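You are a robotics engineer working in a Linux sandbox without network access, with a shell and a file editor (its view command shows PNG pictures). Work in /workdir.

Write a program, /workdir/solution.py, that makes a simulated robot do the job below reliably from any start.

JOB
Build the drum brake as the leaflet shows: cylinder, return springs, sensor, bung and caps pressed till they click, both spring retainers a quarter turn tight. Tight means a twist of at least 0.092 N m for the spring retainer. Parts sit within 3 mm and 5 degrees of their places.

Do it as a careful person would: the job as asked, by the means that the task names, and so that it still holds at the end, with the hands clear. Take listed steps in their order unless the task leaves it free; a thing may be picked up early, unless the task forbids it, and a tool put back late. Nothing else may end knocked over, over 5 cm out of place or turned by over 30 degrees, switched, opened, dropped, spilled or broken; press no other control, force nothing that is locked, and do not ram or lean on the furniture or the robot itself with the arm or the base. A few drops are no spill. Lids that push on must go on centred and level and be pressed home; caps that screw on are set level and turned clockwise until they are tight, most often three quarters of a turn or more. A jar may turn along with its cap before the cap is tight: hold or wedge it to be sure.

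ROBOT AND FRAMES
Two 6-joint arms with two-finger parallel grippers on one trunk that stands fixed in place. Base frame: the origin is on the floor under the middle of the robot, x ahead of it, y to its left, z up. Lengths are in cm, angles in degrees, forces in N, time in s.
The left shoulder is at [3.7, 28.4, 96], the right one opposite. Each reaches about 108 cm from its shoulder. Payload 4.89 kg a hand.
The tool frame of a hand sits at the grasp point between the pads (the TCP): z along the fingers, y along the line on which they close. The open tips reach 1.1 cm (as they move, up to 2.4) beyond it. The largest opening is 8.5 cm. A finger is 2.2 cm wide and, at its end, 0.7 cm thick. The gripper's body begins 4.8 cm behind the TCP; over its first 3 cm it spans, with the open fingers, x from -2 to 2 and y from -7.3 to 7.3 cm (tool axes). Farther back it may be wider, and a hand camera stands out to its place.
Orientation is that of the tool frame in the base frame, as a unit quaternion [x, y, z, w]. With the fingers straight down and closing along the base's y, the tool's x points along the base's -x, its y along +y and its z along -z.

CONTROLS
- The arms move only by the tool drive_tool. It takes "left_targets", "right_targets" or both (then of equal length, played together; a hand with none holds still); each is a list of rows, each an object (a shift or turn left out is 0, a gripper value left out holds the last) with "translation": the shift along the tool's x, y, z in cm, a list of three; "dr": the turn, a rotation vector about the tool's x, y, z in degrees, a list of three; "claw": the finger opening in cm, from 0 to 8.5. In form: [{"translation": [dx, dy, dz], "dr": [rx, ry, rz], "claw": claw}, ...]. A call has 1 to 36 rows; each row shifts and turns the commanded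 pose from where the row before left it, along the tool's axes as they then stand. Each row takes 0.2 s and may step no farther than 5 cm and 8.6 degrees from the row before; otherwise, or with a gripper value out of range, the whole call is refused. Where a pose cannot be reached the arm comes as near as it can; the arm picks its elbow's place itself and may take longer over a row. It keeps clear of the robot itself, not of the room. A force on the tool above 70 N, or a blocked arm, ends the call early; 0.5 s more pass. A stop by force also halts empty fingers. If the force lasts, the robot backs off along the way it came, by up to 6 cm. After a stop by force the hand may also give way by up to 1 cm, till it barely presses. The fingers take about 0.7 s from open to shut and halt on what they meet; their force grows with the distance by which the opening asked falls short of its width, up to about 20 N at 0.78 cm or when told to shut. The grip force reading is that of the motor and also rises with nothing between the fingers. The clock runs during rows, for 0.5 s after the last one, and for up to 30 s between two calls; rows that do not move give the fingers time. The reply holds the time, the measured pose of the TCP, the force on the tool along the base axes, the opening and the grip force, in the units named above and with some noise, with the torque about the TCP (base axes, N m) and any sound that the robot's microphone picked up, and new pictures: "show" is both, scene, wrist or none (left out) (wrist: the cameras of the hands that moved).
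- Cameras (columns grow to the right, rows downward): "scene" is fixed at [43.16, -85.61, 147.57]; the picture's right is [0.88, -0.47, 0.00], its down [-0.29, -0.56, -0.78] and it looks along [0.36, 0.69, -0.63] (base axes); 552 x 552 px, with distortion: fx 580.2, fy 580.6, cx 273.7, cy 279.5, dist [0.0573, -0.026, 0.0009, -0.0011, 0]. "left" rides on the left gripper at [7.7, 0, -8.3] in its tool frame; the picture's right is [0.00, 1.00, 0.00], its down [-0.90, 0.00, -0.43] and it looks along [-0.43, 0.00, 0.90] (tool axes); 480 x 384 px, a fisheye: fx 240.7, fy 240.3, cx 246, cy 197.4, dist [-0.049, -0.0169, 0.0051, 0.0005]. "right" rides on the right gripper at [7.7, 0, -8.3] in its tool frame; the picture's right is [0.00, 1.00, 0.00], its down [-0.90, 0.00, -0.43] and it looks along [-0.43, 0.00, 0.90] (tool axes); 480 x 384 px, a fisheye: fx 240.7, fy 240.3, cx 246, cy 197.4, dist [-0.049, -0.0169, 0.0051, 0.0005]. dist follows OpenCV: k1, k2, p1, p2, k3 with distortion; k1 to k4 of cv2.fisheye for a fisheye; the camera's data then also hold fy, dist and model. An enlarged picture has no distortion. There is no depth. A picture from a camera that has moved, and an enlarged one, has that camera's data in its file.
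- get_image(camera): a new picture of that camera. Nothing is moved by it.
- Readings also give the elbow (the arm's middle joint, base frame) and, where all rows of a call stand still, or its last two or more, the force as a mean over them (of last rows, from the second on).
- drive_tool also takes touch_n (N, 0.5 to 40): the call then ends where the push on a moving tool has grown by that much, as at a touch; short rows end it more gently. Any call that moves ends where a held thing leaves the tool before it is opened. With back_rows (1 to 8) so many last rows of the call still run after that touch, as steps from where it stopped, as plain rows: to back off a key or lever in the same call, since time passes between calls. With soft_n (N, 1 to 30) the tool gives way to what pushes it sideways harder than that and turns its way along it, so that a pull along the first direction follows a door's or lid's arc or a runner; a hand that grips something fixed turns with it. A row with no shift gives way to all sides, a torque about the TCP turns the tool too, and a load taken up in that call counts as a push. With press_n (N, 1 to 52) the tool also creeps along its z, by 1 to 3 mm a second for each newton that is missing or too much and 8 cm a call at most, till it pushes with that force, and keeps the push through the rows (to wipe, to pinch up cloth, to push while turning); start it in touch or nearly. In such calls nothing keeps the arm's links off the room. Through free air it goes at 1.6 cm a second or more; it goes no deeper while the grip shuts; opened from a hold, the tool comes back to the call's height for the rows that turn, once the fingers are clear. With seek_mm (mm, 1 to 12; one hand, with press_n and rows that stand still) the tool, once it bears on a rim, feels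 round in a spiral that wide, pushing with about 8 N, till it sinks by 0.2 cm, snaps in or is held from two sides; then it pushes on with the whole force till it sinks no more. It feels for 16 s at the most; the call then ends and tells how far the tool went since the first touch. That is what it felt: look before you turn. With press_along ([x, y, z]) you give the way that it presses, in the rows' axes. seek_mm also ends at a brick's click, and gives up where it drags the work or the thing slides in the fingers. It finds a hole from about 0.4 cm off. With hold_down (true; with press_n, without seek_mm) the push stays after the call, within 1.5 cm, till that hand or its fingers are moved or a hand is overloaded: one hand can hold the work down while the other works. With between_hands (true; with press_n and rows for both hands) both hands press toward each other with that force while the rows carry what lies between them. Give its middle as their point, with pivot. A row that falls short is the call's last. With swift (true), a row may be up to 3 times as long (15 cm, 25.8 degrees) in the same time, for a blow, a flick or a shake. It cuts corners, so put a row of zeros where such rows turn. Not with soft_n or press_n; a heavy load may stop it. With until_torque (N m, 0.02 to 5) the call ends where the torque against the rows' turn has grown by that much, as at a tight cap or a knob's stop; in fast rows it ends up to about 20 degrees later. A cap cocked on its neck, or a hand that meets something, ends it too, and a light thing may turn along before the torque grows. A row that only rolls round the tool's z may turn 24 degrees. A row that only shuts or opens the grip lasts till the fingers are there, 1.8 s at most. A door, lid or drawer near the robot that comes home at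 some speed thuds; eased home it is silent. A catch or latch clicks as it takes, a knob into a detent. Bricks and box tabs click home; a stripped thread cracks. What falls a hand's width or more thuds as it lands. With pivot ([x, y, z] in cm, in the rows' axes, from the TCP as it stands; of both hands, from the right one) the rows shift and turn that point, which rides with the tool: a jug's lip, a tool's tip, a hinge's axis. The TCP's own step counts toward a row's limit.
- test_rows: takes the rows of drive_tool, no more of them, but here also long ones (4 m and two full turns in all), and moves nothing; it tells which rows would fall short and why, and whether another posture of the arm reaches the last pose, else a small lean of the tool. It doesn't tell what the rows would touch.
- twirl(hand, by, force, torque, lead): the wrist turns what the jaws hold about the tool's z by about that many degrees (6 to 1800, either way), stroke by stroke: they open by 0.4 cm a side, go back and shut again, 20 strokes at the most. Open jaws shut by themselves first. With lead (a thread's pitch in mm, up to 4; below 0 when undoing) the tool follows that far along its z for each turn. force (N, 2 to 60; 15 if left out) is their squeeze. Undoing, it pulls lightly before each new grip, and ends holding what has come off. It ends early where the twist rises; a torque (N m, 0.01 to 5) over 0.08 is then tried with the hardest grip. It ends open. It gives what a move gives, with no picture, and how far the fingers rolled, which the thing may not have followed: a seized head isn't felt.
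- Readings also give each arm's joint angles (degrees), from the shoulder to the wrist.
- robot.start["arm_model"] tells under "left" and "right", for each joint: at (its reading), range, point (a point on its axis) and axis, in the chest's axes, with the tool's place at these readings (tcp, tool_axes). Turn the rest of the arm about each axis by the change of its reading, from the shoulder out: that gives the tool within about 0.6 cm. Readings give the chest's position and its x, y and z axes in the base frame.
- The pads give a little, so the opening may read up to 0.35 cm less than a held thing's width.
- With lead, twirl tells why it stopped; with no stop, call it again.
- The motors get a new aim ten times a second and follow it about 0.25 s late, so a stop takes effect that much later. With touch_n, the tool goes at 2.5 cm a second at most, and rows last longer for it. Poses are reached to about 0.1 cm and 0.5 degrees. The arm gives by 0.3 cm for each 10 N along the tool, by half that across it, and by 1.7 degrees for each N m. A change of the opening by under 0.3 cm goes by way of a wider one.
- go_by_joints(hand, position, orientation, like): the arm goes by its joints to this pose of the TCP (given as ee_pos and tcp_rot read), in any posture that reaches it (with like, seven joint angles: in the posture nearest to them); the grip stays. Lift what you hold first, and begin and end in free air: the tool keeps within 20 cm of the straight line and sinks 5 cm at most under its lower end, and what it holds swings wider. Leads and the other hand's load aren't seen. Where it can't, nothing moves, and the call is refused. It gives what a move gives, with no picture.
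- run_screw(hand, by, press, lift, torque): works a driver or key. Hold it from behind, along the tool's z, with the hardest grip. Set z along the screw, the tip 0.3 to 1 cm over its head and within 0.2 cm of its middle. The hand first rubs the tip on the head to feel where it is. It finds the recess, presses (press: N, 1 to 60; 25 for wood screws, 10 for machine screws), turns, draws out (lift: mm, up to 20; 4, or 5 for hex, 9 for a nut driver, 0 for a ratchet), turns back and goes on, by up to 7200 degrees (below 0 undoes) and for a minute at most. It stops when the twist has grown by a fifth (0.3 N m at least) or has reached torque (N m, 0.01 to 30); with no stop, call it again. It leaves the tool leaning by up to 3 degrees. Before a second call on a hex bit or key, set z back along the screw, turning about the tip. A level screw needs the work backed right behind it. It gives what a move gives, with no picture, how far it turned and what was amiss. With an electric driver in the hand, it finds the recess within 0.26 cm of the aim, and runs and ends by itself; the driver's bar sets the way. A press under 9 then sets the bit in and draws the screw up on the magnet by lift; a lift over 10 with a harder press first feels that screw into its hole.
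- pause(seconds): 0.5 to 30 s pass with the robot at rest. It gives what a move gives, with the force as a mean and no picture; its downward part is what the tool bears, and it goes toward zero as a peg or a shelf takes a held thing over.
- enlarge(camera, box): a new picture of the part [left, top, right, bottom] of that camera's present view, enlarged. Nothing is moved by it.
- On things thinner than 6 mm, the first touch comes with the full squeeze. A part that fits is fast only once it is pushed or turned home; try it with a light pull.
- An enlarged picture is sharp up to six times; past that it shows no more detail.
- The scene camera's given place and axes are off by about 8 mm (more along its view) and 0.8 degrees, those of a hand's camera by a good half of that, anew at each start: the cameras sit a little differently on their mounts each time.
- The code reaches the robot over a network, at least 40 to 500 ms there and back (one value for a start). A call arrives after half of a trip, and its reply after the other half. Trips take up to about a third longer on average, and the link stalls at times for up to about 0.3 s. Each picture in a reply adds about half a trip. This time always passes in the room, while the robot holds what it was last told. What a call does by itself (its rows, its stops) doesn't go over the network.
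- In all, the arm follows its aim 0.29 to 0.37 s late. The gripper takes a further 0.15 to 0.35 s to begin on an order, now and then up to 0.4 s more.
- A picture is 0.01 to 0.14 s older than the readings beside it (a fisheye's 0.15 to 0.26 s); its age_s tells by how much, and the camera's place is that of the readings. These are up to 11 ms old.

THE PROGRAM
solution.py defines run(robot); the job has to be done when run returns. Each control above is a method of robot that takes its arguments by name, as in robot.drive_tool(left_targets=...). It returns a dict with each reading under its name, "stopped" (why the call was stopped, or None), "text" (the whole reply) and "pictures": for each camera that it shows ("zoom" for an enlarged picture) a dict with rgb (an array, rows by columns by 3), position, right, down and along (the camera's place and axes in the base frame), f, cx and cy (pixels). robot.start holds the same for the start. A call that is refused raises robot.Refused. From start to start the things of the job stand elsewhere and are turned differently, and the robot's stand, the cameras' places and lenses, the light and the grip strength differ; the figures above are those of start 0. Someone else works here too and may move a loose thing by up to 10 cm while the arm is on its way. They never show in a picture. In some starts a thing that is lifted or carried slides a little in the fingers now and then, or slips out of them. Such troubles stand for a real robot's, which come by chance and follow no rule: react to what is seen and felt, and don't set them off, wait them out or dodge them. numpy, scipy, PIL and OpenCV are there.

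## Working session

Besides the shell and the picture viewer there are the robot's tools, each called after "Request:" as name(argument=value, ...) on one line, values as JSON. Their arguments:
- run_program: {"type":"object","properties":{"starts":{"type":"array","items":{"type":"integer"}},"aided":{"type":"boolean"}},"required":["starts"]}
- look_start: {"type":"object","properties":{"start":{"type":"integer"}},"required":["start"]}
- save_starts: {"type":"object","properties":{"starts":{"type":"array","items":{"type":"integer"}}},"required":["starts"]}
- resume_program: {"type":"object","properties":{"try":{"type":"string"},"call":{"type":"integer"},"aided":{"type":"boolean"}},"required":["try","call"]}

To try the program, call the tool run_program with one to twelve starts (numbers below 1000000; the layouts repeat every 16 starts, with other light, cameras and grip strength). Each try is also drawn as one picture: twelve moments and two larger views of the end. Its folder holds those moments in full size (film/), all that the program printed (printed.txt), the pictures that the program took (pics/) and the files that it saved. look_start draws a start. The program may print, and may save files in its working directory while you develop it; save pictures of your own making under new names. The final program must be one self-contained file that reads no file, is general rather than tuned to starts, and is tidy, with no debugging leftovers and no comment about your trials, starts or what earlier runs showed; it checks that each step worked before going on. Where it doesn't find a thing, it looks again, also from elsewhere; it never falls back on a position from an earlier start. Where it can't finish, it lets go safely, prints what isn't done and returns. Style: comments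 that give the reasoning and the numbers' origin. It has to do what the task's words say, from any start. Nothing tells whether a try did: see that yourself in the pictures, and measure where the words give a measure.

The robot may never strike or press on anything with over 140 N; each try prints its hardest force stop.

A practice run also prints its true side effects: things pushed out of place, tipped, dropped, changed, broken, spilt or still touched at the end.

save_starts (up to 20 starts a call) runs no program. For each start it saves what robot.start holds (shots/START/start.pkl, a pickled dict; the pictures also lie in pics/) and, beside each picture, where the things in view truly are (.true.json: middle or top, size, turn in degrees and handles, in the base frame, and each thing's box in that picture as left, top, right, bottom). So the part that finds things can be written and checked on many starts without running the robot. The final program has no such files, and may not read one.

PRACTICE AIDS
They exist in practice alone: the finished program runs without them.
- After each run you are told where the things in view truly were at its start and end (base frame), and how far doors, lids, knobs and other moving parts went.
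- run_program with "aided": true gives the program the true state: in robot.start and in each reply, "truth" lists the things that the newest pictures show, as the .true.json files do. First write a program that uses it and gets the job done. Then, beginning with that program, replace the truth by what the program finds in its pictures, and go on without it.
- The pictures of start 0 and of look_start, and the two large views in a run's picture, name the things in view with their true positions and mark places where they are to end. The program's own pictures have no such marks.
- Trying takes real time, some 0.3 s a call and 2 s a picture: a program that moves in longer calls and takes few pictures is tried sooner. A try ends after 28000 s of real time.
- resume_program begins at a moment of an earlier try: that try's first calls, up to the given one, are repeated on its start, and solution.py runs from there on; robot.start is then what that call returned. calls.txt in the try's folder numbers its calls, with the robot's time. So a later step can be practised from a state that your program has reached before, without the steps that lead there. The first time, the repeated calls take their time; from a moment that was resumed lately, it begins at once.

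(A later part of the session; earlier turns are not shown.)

```bash
cd /workdir && cat src/d_vision.py && cat dev/dv.py && cat dev/fit1.py && cat dev/tmp_arm.py
```

```text
# ---------------------------------------------------------------------------- pictures

class View:
    """A picture with the pose of its camera."""

    def __init__(self, picture, eye):
        self.rgb, self.eye = picture.get('rgb'), eye
        self.f = np.array([picture['f'], picture.get('fy', picture['f'])])
        self.c = np.array([picture['cx'], picture['cy']])
        self.fisheye = picture['dist'] if picture.get('model') == 'fisheye' else None
        self.screens = []  # (body, pose) of the hands, which may stand in the line of sight

    def project(self, points):
        local = (np.asarray(points) - self.eye.p) @ self.eye.R
        if self.fisheye is None:
            return local[..., :2] / np.maximum(local[..., 2:], 0.1) * self.f + self.c
        off = np.maximum(norm(local[..., :2]), 1e-9)
        theta = np.arctan2(off, local[..., 2])
        bent = theta * np.polyval([*self.fisheye[::-1], 1], theta ** 2)
        return local[..., :2] * (bent / off)[..., None] * self.f + self.c

    def ray(self, pixels):
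        flat = (np.asarray(pixels) - self.c) / self.f
        return unit(np.concatenate([flat, np.ones_like(flat[..., :1])], -1) @ self.eye.R.T)

    def on_level(self, pixels, height):
        ray = self.ray(pixels)
        return self.eye.p + ray * (height - self.eye.p[2]) / ray[..., 2:]

    def shows(self, points, border=3):
        pixels = self.project(points)
        return ((pixels > border) & (pixels < np.array(self.rgb.shape[1::-1]) - 1 - border)).all(-1)

    def pixel_size(self, point):
        return (point - self.eye.p) @ self.eye.R[:, 2] / self.f[0]

    def sample(self, image, points):
        """Values of an image of this view at a two-dimensional array of points."""
        return cv2.remap(image, self.project(points).astype(np.float32), None, cv2.INTER_LINEAR)

    def field(self):
        return edge_field(self.rgb)


def edge_field(rgb):
    """Colour edges as vectors at twice the gradient's angle; a length of 1 is a just clear edge.

    The logarithm makes the contrast independent of the exposure. Most of any picture is plain,
    so the median gradient tells its grain.
    """
    image = cv2.GaussianBlur(np.log(rgb.astype(np.float32) + 30), (0, 0), 1.1)
    gx, gy = cv2.Scharr(image, -1, 1, 0, scale=1 / 32), cv2.Scharr(image, -1, 0, 1, scale=1 / 32)
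    third = np.full((1, 3), 1 / 3, np.float32)
    a, b = cv2.transform(gx * gx - gy * gy, third), cv2.transform(2 * gx * gy, third)
    slope = np.sqrt(cv2.magnitude(a, b)) + 1e-9
    clear = max(0.008, 4 * float(np.median(slope[::4, ::4])))
    return cv2.merge([a, b]) / (slope * clear)[..., None]


class Probes:
    """Short search lines across a body's edges in one view, with the picture edges they cross."""

    def __init__(self, body, pose, view, reach, screens, most):
        eye = view.eye.p
        place, direction, weight = body.visible_edges(pose.inv(eye), most)
        points, direction = pose(place), direction @ pose.R.T
        across = np.cross(direction, unit(points - eye))
        self.wanted = weight @ norm(across)
        keep = view.shows(points) & (norm(across) > 0.25)
        for other, where in [*screens, *view.screens]:
            keep[keep] = ~other.hides(where.inv(points[keep]), where.inv(eye), 9)
        self.place, self.start = place[keep], points[keep]
        self.weight, self.across = (weight * norm(across))[keep], unit(across[keep])
        self.pixel = view.pixel_size(pose(body.centre))
        count = int(np.clip(reach / self.pixel, 4, 30))
        shifts = np.linspace(-reach, reach, 2 * count + 1)
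        self.shift = np.tile(shifts[1:-1], (len(self.start), 1))
        self.strength = np.zeros_like(self.shift)
        if not keep.any():
            return
        run = unit(view.project(self.start + 0.01 * direction[keep]) - view.project(self.start))
        doubled = np.c_[run[:, 1] ** 2 - run[:, 0] ** 2, -2 * run[:, 0] * run[:, 1]]
        field = view.sample(view.field, self.start[:, None] + shifts[:, None] * self.across[:, None])
        size = norm(field) + 1e-6
        profile = size * np.maximum(np.einsum('ijk,ik->ij', field, doubled) / size, 0) ** 3
        before, here, after = profile[:, :-2], profile[:, 1:-1], profile[:, 2:]
        peak = (here > before) & (here >= after)
        self.shift += peak * (after - before) / np.maximum(2 * here - before - after, 1e-6) * reach / count / 2
        self.strength = peak * here

    def match(self, pose, spread):
        """For each line: how far off the picture's edge is, how much that counts, and how well it is met."""
        spread = max(spread, 1.1 * self.pixel)
        off = self.shift - np.einsum('ij,ij->i', pose(self.place) - self.start, self.across)[:, None]
        near = np.exp(-0.5 * (off / spread) ** 2)
        clear = self.strength ** 2 / (1 + self.strength ** 2)
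        pull = near * clear * np.sqrt(np.minimum(self.strength, 9))  # of two edges, prefer the stronger
        total = pull.sum(1)
        return (pull * off).sum(1) / (total + 1e-9), self.weight * total / (total + 0.25), (near * clear).max(1)


class Fit:
    """The pose near a guess at which a body's edges lie best on those of the views.

    score is the share of the expected edges that the pictures show, weakest the same for the
    worst view, seen the share that nothing hides. belief is (pose, axes, give): a pose that is
    known beforehand, to within so many cm and degrees along and about these axes.
    """

    def __init__(self, body, pose, views, reaches=(0.4, 0.15, 0.08), screens=(), belief=None, most=200):
        for reach in reaches:
            self.probes = [Probes(body, pose, view, reach, screens, most) for view in views]
            for spread in np.geomspace(reach / 2, reach / 6, 5):
                pose = self.improved(body, pose, spread, belief)
        self.pose = pose
        met = np.array([p.match(pose, 0.03)[2] @ p.weight for p in self.probes])
        weight = np.array([p.weight.sum() for p in self.probes])
        self.score = met.sum() / (weight.sum() + 1)
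        self.weakest = ((met + 3 * self.score) / (weight + 3)).min()
        self.seen = weight.sum() / sum(p.wanted for p in self.probes)

    def improved(self, body, pose, spread, belief):
        """One Gauss-Newton step; a little damping stills what the views leave open."""
        centre = pose(body.centre)
        normal = np.diag([0.1] * 3 + [0.02] * 3)
        target = np.zeros(6)
        for probes in self.probes:
            off, weight, _ = probes.match(pose, spread)
            rows = np.c_[probes.across, np.cross(pose(probes.place) - centre, probes.across)]
            normal += rows.T @ (rows * weight[:, None])
            target += rows.T @ (off * weight)
        if belief:
            known, axes, give = belief
            # edge errors go together along an edge, so one sample counts as good to only 1 mm
            rows = np.kron(np.eye(2), axes.T) * (0.1 / np.r_[give[:3], np.radians(give[3:])])[:, None]
            off = np.r_[known(body.centre) - centre, np.radians(rotvec(known.R @ pose.R.T))]
            normal += rows.T @ rows
            target += rows.T @ rows @ off
        step = np.linalg.solve(normal, target)
        return pose.turned(from_rotvec(np.degrees(step[3:])), centre).shifted(step[:3])
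import glob,pickle,json,sys,os,time
for _f in sorted(glob.glob('/workdir/src/*.py')): exec(compile(open(_f).read(),_f,'exec'))
from PIL import Image
from sheet import sheet
np.set_printoptions(precision=3,suppress=True,linewidth=170,legacy='1.25')
CAL=pickle.load(open('/workdir/dev/cal.pkl','rb'))
if 'View' not in globals():
  class View:
    def __init__(s,pic,eye): s.rgb=pic['rgb'];s.eye=eye;s.f=np.array([pic['f'],pic.get('fy',pic['f'])]);s.c=np.array([pic['cx'],pic['cy']])
    def project(s,P):
        c=s.eye.inv(P);return c[...,:2]/c[...,2:]*s.f+s.c
def lv(f,s=0):
    p=pickle.load(open(f if f[0]=='/' else '/workdir/runs/'+f+'.pkl','rb'));m,Q=CAL[s][p['hand']]
    T=Pose(p['tcp'],Rotation.from_quat(p['quat']).as_matrix())
    v=View(p,T@Pose(m,Q.as_matrix()));v.tool=T;v.width=p.get('width',8.5);return v
def grid(v,o,ex,ey,xr,yr,s,step=1,gam=.7):
    """ex to the right, ey up"""
    xs=np.arange(xr[0],xr[1],1/s);ys=np.arange(yr[1],yr[0],-1/s);u,w=np.meshgrid(xs,ys)
    m=v.project(np.array(o)+u[...,None]*np.array(ex)+w[...,None]*np.array(ey)).astype('f4')
    im=cv2.remap(v.rgb,m,None,cv2.INTER_CUBIC);im=(255*(im/255.)**gam).astype('u1');ov=im.copy()
    for a in np.arange(np.ceil(xr[0]/step)*step,xr[1],step): x=int(round((a-xr[0])*s));cv2.line(ov,(x,0),(x,9999),(0,255,255));cv2.putText(im,f'{a:g}',(x+1,10),0,.35,(255,0,0))
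    for a in np.arange(np.ceil(yr[0]/step)*step,yr[1],step): y=int(round((yr[1]-a)*s));cv2.line(ov,(0,y),(9999,y),(0,255,255));cv2.putText(im,f'{a:g}',(0,y-1),0,.35,(255,0,0))
    return cv2.addWeighted(im,.75,ov,.25,0)
def pack(ims,W=1600,out='/workdir/pics/s.png'):
    x=y=h=0;pos=[]
    for im in ims:
        if x+im.shape[1]>W and x: x=0;y+=h+3;h=0
        pos.append((x,y));x+=im.shape[1]+3;h=max(h,im.shape[0])
    C=np.zeros((y+h,max(p[0]+i.shape[1] for p,i in zip(pos,ims)),3),'u1')
    for (x,y),im in zip(pos,ims): C[y:y+im.shape[0],x:x+im.shape[1]]=im
    Image.fromarray(C).save(out)
def sdir(s): return glob.glob(f'/workdir/runs/00[89]_start{s}')[0]
def mosaic0(s,res=8):
    hub=CAL[s]['hub'];xs=np.arange(38,-28,-1/res);ys=np.arange(62,-64,-1/res)
    G=np.stack(np.meshgrid(xs+hub[0],ys+hub[1],[75.],indexing='ij'),-1)[:,:,0];best=np.full(G.shape[:2],1e9);out=np.zeros(G.shape,'u1')
    for f in sorted(glob.glob(sdir(s)+'/tile*.pkl')):
        v=lv(f,s);m=v.project(G).astype('f4');c=norm((G-v.eye.p)[...,:2])+.001*np.abs(m-240).max(-1);c[np.abs(m-239.5).max(-1)>238]=1e9
        k=c<best;out[k]=cv2.remap(v.rgb,m,None,cv2.INTER_LINEAR)[k];best[k]=c[k]
    return out
def over(v,items,gam=.7,size=None):
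    im=(255*(v.rgb/255.)**gam).astype('u1');k=1
    if size: k=size/im.shape[0];im=cv2.resize(im,None,fx=k,fy=k,interpolation=cv2.INTER_AREA if k<1 else cv2.INTER_CUBIC)
    for b,p in items:
        P,T,w=b.visible_edges(p.inv(v.eye.p),2500)
        for q in (v.project(p(P))+.5)*k-.5:
            if 0<=q[0]<im.shape[1]-1 and 0<=q[1]<im.shape[0]-1: im[int(q[1]+.5),int(q[0]+.5)]=(255,0,255)
    return im
import re
def dimfit(text,cases,rounds=4,reach=.12,step=.1,most=500,fixed=False,prior=.15):
    """text: expression with name=value list first; cases: [(pose,[views])]"""
    head,expr=text.split(';',1);names=[t.split('=')[0].strip() for t in head.split(',')];x=np.array([float(t.split('=')[1]) for t in head.split(',')]);x0=x.copy()
    def solids(x): return eval(expr,{**globals(),**dict(zip(names,x))})
    def pts(x): return np.vstack([s.pose(np.vstack(list(s.edges(step)))[:,0]) for s in solids(x)])
    from scipy.spatial import cKDTree
    poses=[c[0] for c in cases]
    for it in range(rounds):
        B=Body(solids(x),step);P0=pts(x);tree=cKDTree(P0);D=[]
        for i in range(len(x)):
            for e in(1e-4,-1e-4):
                P1=pts(x+e*np.eye(len(x))[i])
                if len(P1)==len(P0): D.append((P1-P0)/e);break
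            else: D.append(P0*0);print('no derivative',names[i])
        D=np.array(D);n=len(x);N=np.zeros((n+6*len(cases),)*2);b=np.zeros(len(N));sc=[]
        r=reach*(1 if it<rounds/2 else .6)
        for k,(c,views) in enumerate(cases):
            if not fixed: f=Fit(B,poses[k],views,(.3,.12) if it==0 else (.08,),most=most);poses[k]=f.pose;sc.append(f.score)
            for v in views:
                p=Probes(B,poses[k],v,r,(),most)
                if not len(p.place): continue
                off,w,met=p.match(poses[k],r/3);idx=tree.query(p.place)[1]
                J=np.zeros((len(off),len(N)));J[:,:n]=np.einsum('kij,ij->ik',D[:,idx],p.across@poses[k].R)
                if not fixed: J[:,n+6*k:n+6*k+6]=np.c_[p.across,np.cross(p.start-poses[k](B.centre),p.across)]
                N+=J.T@(J*w[:,None]);b+=J.T@(off*w)
        N+=np.eye(len(N))*.05;N[:n,:n]+=np.eye(n)*prior;b[:n]+=prior*(x0-x)
        d=np.linalg.solve(N,b);x=x+d[:n]
        for k in range(len(cases)):
            s=d[n+6*k:n+6*k+6];poses[k]=poses[k].turned(from_rotvec(np.degrees(s[3:])),poses[k](B.centre)).shifted(s[:3])
    print(', '.join(f'{a}={v:.3f}' for a,v in zip(names,x)),np.round(sc,2),[p.p for p in poses[:2]])
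    return Body(solids(x),step),poses
from dv import *
V=lambda n,k:[lv(f'006_start0/{n}{i}') for i in k]
ims=[]
def do(text,pose,views,show=(0,1),**kw):
    B,ps=dimfit(text,[(pose,views)],rounds=6,**kw)
    for i in show: ims.append(over(views[i],[(B,ps[0])])[::-1,::-1])
do('a=.45,b=1.4,c=.8,d=3.2,e=.6,f=4.05,g=.4,h=.12,i=.1;[Turned([(0,0),(a-h,0),(a,h),(a,b),(c,b),(c,d-i),(c-i,d),(e,d),(e,f),(g,f),(g,d),(0,d)])]',Pose([65.72,14.2,74]),V('sensor',(0,1,2)),(2,))
do('a=.65,b=.65,c=1,d=.9,e=.82,f=1.05,g=2.3,h=.12,i=.12;[Turned([(0,0),(a-h,0),(a,h),(a,b),(c,b),(c,d),(e,f),(a,f),(a,g-i),(a-i,g),(0,g)])]',Pose([67.29,-39.89,75]),V('bung',(0,1)),(1,))
do('a=.97,b=.9,c=.79,d=.45,e=.245;[Turned([(e,0),(a,0),(a,b),(c,b),(c-.1,d),(e,d)])]',Pose([73.58,-50.83,74]),V('ret',(0,1,2)),(2,))
do('a=.75,b=1,c=.12,d=.12;[Turned([(.3,0),(a,0),(a,b-d),(a-c,b),(0,b),(0,.6),(.3,.6)])]',Pose([87.84,-51.74,74]),V('cap',(0,1)),(1,))
do('a=.75,b=.16,c=.68,d=2.2,e=.3;[Turned([(e,0),(a,0),(a,b),(c,b),(c,d-b),(a,d-b),(a,d),(e,d)])]',Pose([85.74,-58.19,74]),V('hold',(0,1)),(1,))
do('a=.93,b=.15,c=.1,d=1.3,e=1.1,f=1.3,g=1.05,h=.65,i=1.9,j=.12,k=.6,l=-1.52,m=-1.23;[Turned([(0,-1.9),(a-b,-1.9),(a,b-1.9),(a,l),(a+.01,l),(a+.01,m),(a,m),(a,c),(d,c),(d,k-.1),(d-.1,k),(d,k+.1),(d,e),(g,f),(h,f),(h,i-j),(h-j,i),(0,i)],axis=X)]',Pose([61.25,45,75.2],turn(Z,-76)@turn(Y,-10)),V('piston',(0,1,2,3)),(1,3))
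do('a=1.35,b=2.6,c=.97,d=1.07,e=2.87,f=1.7,g=1,h=.6,i=1.8,j=1.22,k=.57;[Turned([(c,.1-b),(d,-b),(a,-b),(a,b),(d,b),(c,b-.1)],(0,0,e),X),rod((-.6,0,e),(.6,0,e),a),Box((-f,f),(-g,g),(h,i)),Box((-j,j),(-k,k),(0,h+.1))]',Pose([101.3,30,74],turn(Z,-99)),V('cyl',(0,1,2)),(1,2))
sp='[rod((-a,0,0),(a,0,0),r),*[q for s in(1,-1) for q in (rod((s*(a+.45),0,0),(s*(b-.1),0,0),w),rod((s*b,0,-.1),(s*b,0,-c),w))]]'
do('a=4.85,r=.53,b=6.1,c=1.35,w=.1;'+sp,Pose([83.2,36.2,75.55],turn(Z,84)@turn(X,-90)),V('red',(0,1))+V('strut',(0,2)),())
do('a=3.45,r=.53,b=5.2,c=1.35,w=.1;'+sp,Pose([95.5,43.35,75.5],turn(Z,23)@turn(X,43)@turn(Y,0)),V('green',(0,1,2)),(0,))
do('a=5.45,r=.5,b=7.2,c=.7,t=.15,h=.33,u=-3.9,v=-3.5,s=1,g=6;[rod((-a,0,0),(a,0,0),r),rod((u,0,0),(v,0,0),s),*[Slab(strip([(q*g,0),(q*b,0)],c),-t,t,[(q*b,0,h)]) for q in (1,-1)]]',Pose([79.5,36.5,76.75],turn(Z,-90)),V('strut',(0,1,2)),(2,))
do('px=3.6,py=-4.5,bx=6.9,by=1.2,w=.72,h=.37,r=.8,t=.9,u=1.2;[Slab(strip([(px,py),(bx,by),(8.4,4.8)],w),t,u,[(px,py,h),(8.4,4.8,h)]),*[Turned([(h,0),(r,0),(r,t),(h,t)],(*q,0)) for q in((px,py),(8.4,4.8))]]',Pose([103.8,-40.3,74],turn(Z,40))@Pose([-6.05,-.17,0]),V('lever',(0,1,2)),(0,))
do('hx=-7.2,hy=3,bx=-5.4,by=1.5,ex=-3.6,ey=1.5,w=.72,v=.39,h=.35,g=.32,r=.85,t=.9,u=1.2;[Slab(strip([(hx,hy),(-8.4,4.8)],w),t,u,[(hx,hy,g),(-8.4,4.8,h)]),Slab(strip([(hx+.55,hy-.46),(bx,by),(ex,ey)],v),t,u),Turned([(h,0),(r,0),(r,t),(h,t)],(-8.4,4.8,0))]',Pose([89.6,-36.8,75.3],turn(Z,86)@turn([.6,1,0],11))@Pose([6.25,-3.4,-.6]),V('pawl',(0,1,2)),(0,2))
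sheet(ims,'../pics/s.png',4,size=440)
exec(open('/workdir/src/a_base.py').read())
import pickle,time
class View:
    def __init__(s,pic,eye): s.rgb=pic['rgb'];s.eye=eye;s.f=np.array([pic['f'],pic.get('fy',pic['f'])]);s.c=np.array([pic['cx'],pic['cy']]);s.k=pic.get('dist')
    def project(s,P):
        c=s.eye.inv(P)
        if s.k is None: return c[...,:2]/c[...,2:]*s.f+s.c
        r=norm(c[...,:2])+1e-9;t=np.arctan2(r,c[...,2]);return c[...,:2]*(t*np.polyval([*s.k[::-1],1],t*t)/r)[...,None]*s.f+s.c
class Arm:
    def __init__(s,robot,name):
        s.robot=robot;s.name=name;s.side=1 if name=='left' else -1;s.read(robot.start);s.base=np.array([6,42*s.side,96.])
        s.lens=robot.start['pictures'][name];c=s.lens
        s.mount=s.pose.inv@Pose(c['position'],frame(c['down'],c['along']))
    def read(s,r): s.r=r;s.pose=Pose(r[s.name+'_ee_pos'],Rotation.from_quat(r[s.name+'_tcp_rot']).as_matrix());s.width=r[s.name+'_gripper_width'];s.force=np.array(r[s.name+'_wrist_force'])
    def ik(s,T):
        w=T.p-24.2*T.R[:,2]-s.base;h=heading(w)+s.side*np.degrees(np.arcsin(13.4/norm(w[:2])));n=bearing(h+90)
        u=unit(np.cross(T.R[:,2],n));w1=w-10*u;w1-=n*(w1@n)
        return norm(w1),np.degrees(np.arctan2(T.R[:,1]@u,-T.R[:,0]@u))
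    def go(s,T,claw=None,still=2,**kw):
        d,a=s.pose.gap(T);n=int(max(1,np.ceil(d/4.8),np.ceil(a/8.3)));rows=[];c=s.pose
        for i in range(n):
            t=s.pose.toward(T,(i+1)/n);e=c.inv@t;c=t;rows.append({'translation':e.p.tolist(),'dr':rotvec(e.R).tolist()})
        if claw is not None: rows[0]['claw']=claw
        s.read(s.robot.drive_tool(**{s.name+'_targets':rows+[{}]*still},**kw))
        if s.r['stopped'] or s.pose.gap(T)[0]>.4: print('SHORT',s.name,s.r['stopped'],s.pose.gap(T),s.ik(T))
    def zoom(s,P,name=None):
        uv=View(s.lens,s.pose@s.mount).project(P);lo,hi=uv.min(0),uv.max(0);w=min(max((hi-lo).max(),30),384)/2;c=np.clip((lo+hi)/2,w,np.array([480,384])-w)
        r=s.robot.enlarge(camera=s.name,box=np.r_[c-w,c+w].tolist());p=r['pictures']['zoom']
        if name: s.save(p,name)
        return View(p,s.pose@s.mount)
    def save(s,p,name): pickle.dump(dict(p,hand=s.name,tcp=s.pose.p,quat=Rotation.from_matrix(s.pose.R).as_quat(),width=s.width),open(name+'.pkl','wb'))
    def wide(s,name=None):
        p=s.robot.get_image(camera=s.name)['pictures'][s.name]
        if name: s.save(p,name)
        return View(p,s.pose@s.mount)
    def viewpose(s,P,dist,az,el,off=10,roll=0):
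        R=turn(Z,az)@turn(Y,180-(90-el-(25.4-off)));d=turn(Z,az)@turn(Y,el)@X;R=turn(d,roll)@R
        return Pose(np.array(P)-dist*d-R@s.mount.p,R)
def ball(c,r): return np.array(c)+r*unit(np.array([v for v in itertools.product((-1,0,1),repeat=3) if any(v)]))
DOWN=turn(Y,180)
np.set_printoptions(precision=2,suppress=True,linewidth=170,legacy='1.25')
import builtins
def print(*a):
    with open('log.txt','a') as f: builtins.print(*a,file=f)
```

View /workdir/start0/pics/000_scene.png

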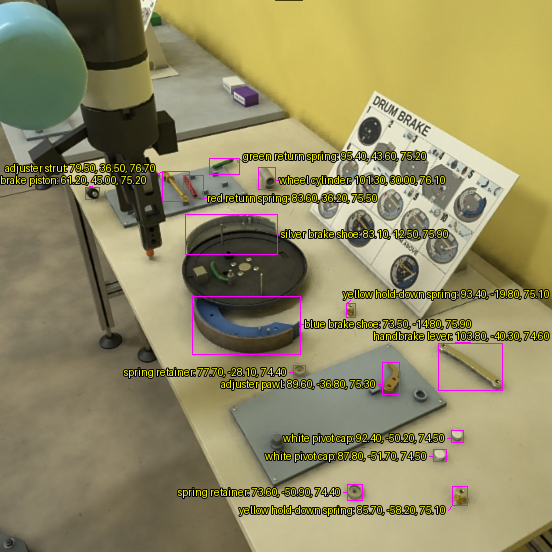

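```bash
cd /workdir && cat dev/ba0.py dev/cal0.py dev/sheet.py; ls runs/005_start0 runs/006_start0 runs/007_start0 runs/008_start0 | head -250 | tr '\n' ' '; cat shots/0/pics/*scene*.true.json | head -c 2500
```

```text
from cam import *
import pickle,glob
from scipy.spatial.transform import Rotation as Rot
from scipy.optimize import least_squares
from scipy.ndimage import map_coordinates
from sheet import sheet
np.set_printoptions(precision=3,suppress=True,linewidth=150)
def circle(p,C,r,w):
    g=cv2.GaussianBlur(p['rgb'].astype(np.float32).mean(2),(0,0),1)
    a=np.linspace(0,2*np.pi,90,endpoint=False);U=np.c_[np.cos(a),np.sin(a),0*a];C=np.array(C,float)
    for ww in w:
        s=np.linspace(-ww,ww,81);X=C+(r+s)[None,:,None]*U[:,None];uv=project(p,X)
        v=map_coordinates(g,[uv[...,1],uv[...,0]],order=3,mode='nearest');d=-np.gradient(v,axis=1);e=s[d.argmax(1)]
        A=np.c_[U[:,:2],np.ones(90)];x=least_squares(lambda x:A@x-e,[0,0,0],loss='cauchy',f_scale=ww/10).x
        C[:2]+=x[:2];r+=x[2]
    return C,r,np.median(np.abs(A@x-e))
def hub(p,C):
    im=ortho(p,C+[-2.5,-2.5,0],[1,0,0],[0,1,0],100,100,20).astype(np.float32).mean(2)
    T=np.zeros((61,61),np.float32);cv2.circle(T,(30,30),24,1,-1)
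    r=cv2.matchTemplate(im,T,cv2.TM_CCOEFF_NORMED);y,x=np.unravel_index(r.argmax(),r.shape)
    return circle(p,C+[-2.5+(x+30)/20,-2.5+(y+30)/20,0],1.2,(.25,.1,.06))
if __name__=='__main__':
  for h in('right','left'):
    P=[pickle.load(open(f,'rb')) for f in sorted(glob.glob(f'../runs/007_start0/cal_{h}*.pkl'))]
    C0=np.array([80.4,-.9,77.8]);obs=[]
    for p in P:
        C,r,e=hub(p,C0.copy());obs.append((project(p,C),r/np.linalg.norm(C-p['position']),e))
    print(np.array([o[2] for o in obs]))
    if h=='right':sheet([p['rgb'] for p in P],'../pics/s.png',7,size=200)
    for src in('cam','tool'):
        if src=='cam': B=[(p['position'],Rot.from_matrix(Rm(p).T)) for p in P]
        else:
            M=Rot.from_matrix(np.array([[0,1,0],[-.903,0,-.429],[-.429,0,.903]]).T)
            B=[(p['tcp']+Rot.from_quat(p['quat']).apply([7.7,0,-8.35]),Rot.from_quat(p['quat'])*M) for p in P]
        def res(x):
            o=[]
            for (c,R),p,(uv,rr,e) in zip(B,P,obs):
                X=(R*Rot.from_rotvec(x[3:6],degrees=True)).inv().apply(x[6:9]-c-R.apply(x[:3]))
                o+=[X[0]-X[2]*(uv[0]-p['cx'])/p['f'],X[1]-X[2]*(uv[1]-p['cy'])/p['f'],rr*np.linalg.norm(X)-x[9]]
            return np.array(o)
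        s=least_squares(res,np.r_[np.zeros(6),C0,1.2],loss='soft_l1',f_scale=.05)
        print(h,src,s.x,res(s.x).reshape(-1,3).std(0))
        if src=='cam':print(res(s.x).reshape(-1,3).T[:2])
from ba0 import *
import json
def cal(files,C0):
    P=[pickle.load(open(f,'rb')) for f in files];obs=[]
    for p in P:
        C,r,e=hub(p,C0.copy());obs.append((project(p,C),r/np.linalg.norm(C-p['position']),e))
    M=Rot.from_matrix(np.array([[0,1,0],[-.903,0,-.429],[-.429,0,.903]]).T)
    mount=lambda x:([7.7,0,-8.35]+x[:3],M*Rot.from_rotvec(x[3:6],degrees=True))
    def res(x):
        o=[]
        for p,(uv,rr,e) in zip(P,obs):
            m,Q=mount(x[:6] if p['hand']=='left' else x[6:12]);T=Rot.from_quat(p['quat'])
            X=(T*Q).inv().apply(x[12:]-p['tcp']-T.apply(m))
            o+=[X[0]-X[2]*(uv[0]-p['cx'])/p['f'],X[1]-X[2]*(uv[1]-p['cy'])/p['f'],rr*np.linalg.norm(X)-1.2]
        return np.r_[o,x[:12]*.03]
    s=least_squares(res,np.r_[np.zeros(12),C0],loss='cauchy',f_scale=.05)
    print(s.x,np.sort(np.abs(res(s.x)))[[-20,-5,-1]])
    return {'left':mount(s.x[:6]),'right':mount(s.x[6:12]),'hub':s.x[12:]}
out={}
for s in range(16):
    d=glob.glob(f'../runs/00[89]_start{s}')[0]
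    t=[l for l in open(d+('/log.txt' if s>3 else '/printed.txt')) if l.startswith('plate')][0];C=np.array(t[t.index('[')+1:t.index(']')].split(),float)
    out[s]=cal(glob.glob(d+'/cal*.pkl')+(glob.glob('../runs/007_start0/cal*.pkl') if s==0 else []),C)
pickle.dump(out,open('cal.pkl','wb'))
import sys,pickle,glob,numpy as np,cv2,os
from PIL import Image
def get(f):
    if f.endswith('.pkl'): return pickle.load(open(f,'rb'))['rgb']
    return np.array(Image.open(f).convert('RGB'))
def sheet(ims,out,cols=4,names=None,size=480):
    rows=-(-len(ims)//cols);W=np.zeros((rows*size,min(cols,len(ims))*size,3),np.uint8)
    for i,im in enumerate(ims):
        s=size/max(im.shape[:2]);im=np.ascontiguousarray(cv2.resize(im,None,fx=s,fy=s,interpolation=cv2.INTER_AREA if s<1 else cv2.INTER_CUBIC))[:size,:size].copy()
        if names: cv2.putText(im,names[i],(3,14),0,.45,(255,0,255),1)
        y,x=i//cols*size,i%cols*size;W[y:y+im.shape[0],x:x+im.shape[1]]=im
    Image.fromarray(W).save(out)
if __name__=='__main__':
    import argparse
    a=argparse.ArgumentParser();a.add_argument('f',nargs='+');a.add_argument('-c',type=int,default=4);a.add_argument('-s',type=int,default=480);a.add_argument('-r',action='store_true');a.add_argument('-g',type=float,default=1);a.add_argument('-o',default='/workdir/pics/s.png');a=a.parse_args()
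    ims=[get(f) for f in a.f]
    if a.r: ims=[i[::-1,::-1] for i in ims]
    ims=[(255*(i/255.)**a.g).astype('uint8') for i in ims]
    sheet(ims,a.o,a.c,[os.path.basename(f)[:-4] for f in a.f],a.s)
runs/005_start0: L1.pkl L10.pkl L12.pkl L13.pkl L2.pkl L3.pkl L4.pkl L5.pkl L6.pkl L7.pkl L9.pkl calls.txt film film.png pics plate0.pkl plate0_0.pkl plate0_1.pkl plate0_2.pkl plate0_3.pkl plate1.pkl plate1_0.pkl plate1_1.pkl plate1_2.pkl plate1_3.pkl plate2.pkl plate2_0.pkl plate2_1.pkl plate2_2.pkl plate2_3.pkl plate3.pkl plate3_0.pkl plate3_1.pkl plate3_2.pkl plate3_3.pkl printed.txt solution.py  runs/006_start0: blue0.pkl blue1.pkl bung0.pkl bung1.pkl calls.txt cap0.pkl cap1.pkl cyl0.pkl cyl1.pkl cyl2.pkl film film.png green0.pkl green1.pkl green2.pkl hold0.pkl hold1.pkl lever0.pkl lever1.pkl lever2.pkl pawl0.pkl pawl1.pkl pawl2.pkl pics piston0.pkl piston1.pkl piston2.pkl piston3.pkl printed.txt red0.pkl red1.pkl ret0.pkl ret1.pkl ret2.pkl sensor0.pkl sensor1.pkl sensor2.pkl solution.py strut0.pkl strut1.pkl strut2.pkl  runs/007_start0: cal_left00.pkl cal_left01.pkl cal_left02.pkl cal_left03.pkl cal_left04.pkl cal_left05.pkl cal_left06.pkl cal_left07.pkl cal_left08.pkl cal_left09.pkl cal_left10.pkl cal_left11.pkl cal_left12.pkl cal_left13.pkl cal_left14.pkl cal_left15.pkl cal_left16.pkl cal_left17.pkl cal_left18.pkl cal_left19.pkl cal_left20.pkl cal_left21.pkl cal_left22.pkl cal_left23.pkl cal_left24.pkl cal_left25.pkl cal_left26.pkl cal_left27.pkl cal_right00.pkl cal_right01.pkl cal_right02.pkl cal_right03.pkl cal_right04.pkl cal_right05.pkl cal_right06.pkl cal_right07.pkl cal_right08.pkl cal_right09.pkl cal_right10.pkl cal_right11.pkl cal_right12.pkl cal_right13.pkl cal_right14.pkl cal_right15.pkl cal_right16.pkl cal_right17.pkl cal_right18.pkl cal_right19.pkl cal_right20.pkl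 cal_right21.pkl cal_right22.pkl cal_right23.pkl cal_right24.pkl cal_right25.pkl cal_right26.pkl cal_right27.pkl calls.txt film film.png pics printed.txt solution.py wide_left01.pkl wide_left02.pkl wide_left05.pkl wide_left06.pkl wide_left09.pkl wide_left10.pkl wide_left13.pkl wide_left14.pkl wide_left17.pkl wide_left18.pkl wide_left21.pkl wide_left22.pkl wide_left25.pkl wide_left26.pkl wide_right01.pkl wide_right02.pkl wide_right05.pkl wide_right06.pkl wide_right09.pkl wide_right10.pkl wide_right13.pkl wide_right14.pkl wide_right17.pkl wide_right18.pkl wide_right21.pkl wide_right22.pkl wide_right25.pkl wide_right26.pkl  runs/008_start0: cal_left0.pkl cal_left1.pkl cal_left2.pkl cal_left3.pkl cal_left4.pkl cal_left5.pkl cal_left6.pkl cal_right0.pkl cal_right1.pkl cal_right2.pkl cal_right3.pkl cal_right4.pkl cal_right5.pkl cal_right6.pkl calls.txt film film.png pics plate_left0.pkl plate_left3.pkl plate_left6.pkl plate_right0.pkl plate_right3.pkl plate_right6.pkl printed.txt solution.py tile_left000.pkl tile_left001.pkl tile_left010.pkl tile_left011.pkl tile_left020.pkl tile_left021.pkl tile_left100.pkl tile_left101.pkl tile_left110.pkl tile_left111.pkl tile_left120.pkl tile_left121.pkl tile_left200.pkl tile_left201.pkl tile_left210.pkl tile_left211.pkl tile_left220.pkl tile_left221.pkl tile_right000.pkl tile_right001.pkl tile_right010.pkl tile_right011.pkl tile_right020.pkl tile_right021.pkl tile_right100.pkl tile_right101.pkl tile_right110.pkl tile_right111.pkl tile_right120.pkl tile_right121.pkl tile_right200.pkl tile_right201.pkl tile_right210.pkl tile_right211.pkl tile_right220.pkl tile_right221.pkl wide_left0.pkl wide_left1.pkl wide_left2.pkl wide_right0.pkl wide_right1.pkl wide_right2.pkl {"time_s": 0.0, "things": [{"name": "brake piston", "centre": [77.3, 47.5, 75.2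], "size": [3.8, 2.6, 2.6], "yaw": 116.0, "tilt": 10, "foot_top_z": [73.6, 76.8]}, {"name": "brake piston", "centre": [61.2, 45.0, 75.2], "size": [3.8, 2.6, 2.6], "yaw": -76.0, "tilt": 10, "foot_top_z": [73.6, 76.8], "box": [85, 187, 99, 199]}, {"name": "silver brake shoe", "centre": [83.1, 12.5, 75.9], "size": [10.1, 20.5, 3.8], "yaw": -99.0, "tilt": 0, "foot_top_z": [74.0, 77.8], "box": [185, 214, 277, 254]}, {"name": "blue brake shoe", "centre": [73.5, -14.8, 75.9], "size": [10.1, 20.5, 3.8], "yaw": -130.0, "tilt": 0, "foot_top_z": [74.0, 77.8], "box": [192, 296, 300, 354]}, {"name": "adjuster strut", "centre": [79.5, 36.5, 76.7], "size": [15.8, 2.0, 2.0], "yaw": -90.0, "tilt": 0, "foot_top_z": [75.7, 77.8], "box": [162, 171, 189, 201]}, {"name": "yellow hold-down spring", "centre": [85.7, -58.2, 75.1], "size": [1.5, 1.5, 2.2], "yaw": 80.0, "tilt": 0, "foot_top_z": [74.0, 76.2], "box": [452, 486, 467, 505]}, {"name": "yellow hold-down spring", "centre": [93.4, -19.8, 75.1], "size": [1.5, 1.5, 2.2], "yaw": -131.0, "tilt": 0, "foot_top_z": [74.0, 76.2], "box": [346, 303, 355, 317]}, {"name": "handbrake lever", "centre": [103.8, -40.3, 74.6], "size": [6.4, 11.0, 1.2], "yaw": 40.0, "tilt": 0, "foot_top_z": [74.0, 75.2], "box": [438, 343, 502, 390]}, {"name": "adjuster pawl", "centre": [89.6, -36.8, 75.3], "size": [6.0, 4.6, 1.2], "yaw": 86.0, "tilt": 11, "foot_top_z": [74.1, 76.5], "box": [382, 362, 399, 394]}, {"name": "wheel cylinder", "centre": [101.3, 30.0, 76.1], "size": [5.2, 2.7, 4.2], "yaw": -99.0, "tilt": 0, "foot_top_z": [74.0, 78.2], "box": [258, 167, 275, 189]}, {"name": "red return spring", "centre": [83.6, 36.2, 75.5], "size": [12.4, 1.1, 1.9], "yaw": -96.0, "tilt": 90, "foot_top_z": [75.0, 76.1], "box": [183, 175, 203, 199]}, {"name": "green return spring",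 "centre": [95.4, 43.6, 75.2], "size": [10.6, 1.1, 1.9], "yaw": -157.0, "tilt": 43, "foot_top_z": [73.6, 76.8], "box": [209, 158, 239, 174]}, {"name": "spring retainer", "centre": [73.6, -50.9, 74.4], "size": [2.0, 1.9, 0.9], "yaw": 51.0, "tilt": 0, "foot_top_z": [74.0, 74.9], "box": [347, 484, 362, 500]}, {"name": "spring retainer", "centre": [77.7, -28.1, 74.4], "size": [2.0, 1.9, 0.9], "yaw": 73.0, "tilt": 0, "foot_top_z": [74.0, 74.9], "box": [293, 365, 305, 377]}, {"name": "white pivot cap", "centre": [87.8, -51.7, 74.5], "size": [1.5, 1.5, 1.0], "yaw": -141.0, "tilt": 0, "foot_top_z": [74.0, 75.0], "box": [
```

```bash
cd /workdir/dev && python sheet.py ../runs/005_start0/L{1,2,3,4,5,6,7,9,10,12,13}.pkl -c 4 -s 480 -r -o ../pics/a.png && python sheet.py ../runs/005_start0/plate?_?.pkl -c 4 -s 440 -r -g .6 -o ../pics/b.png
```

```text
(no output)
```

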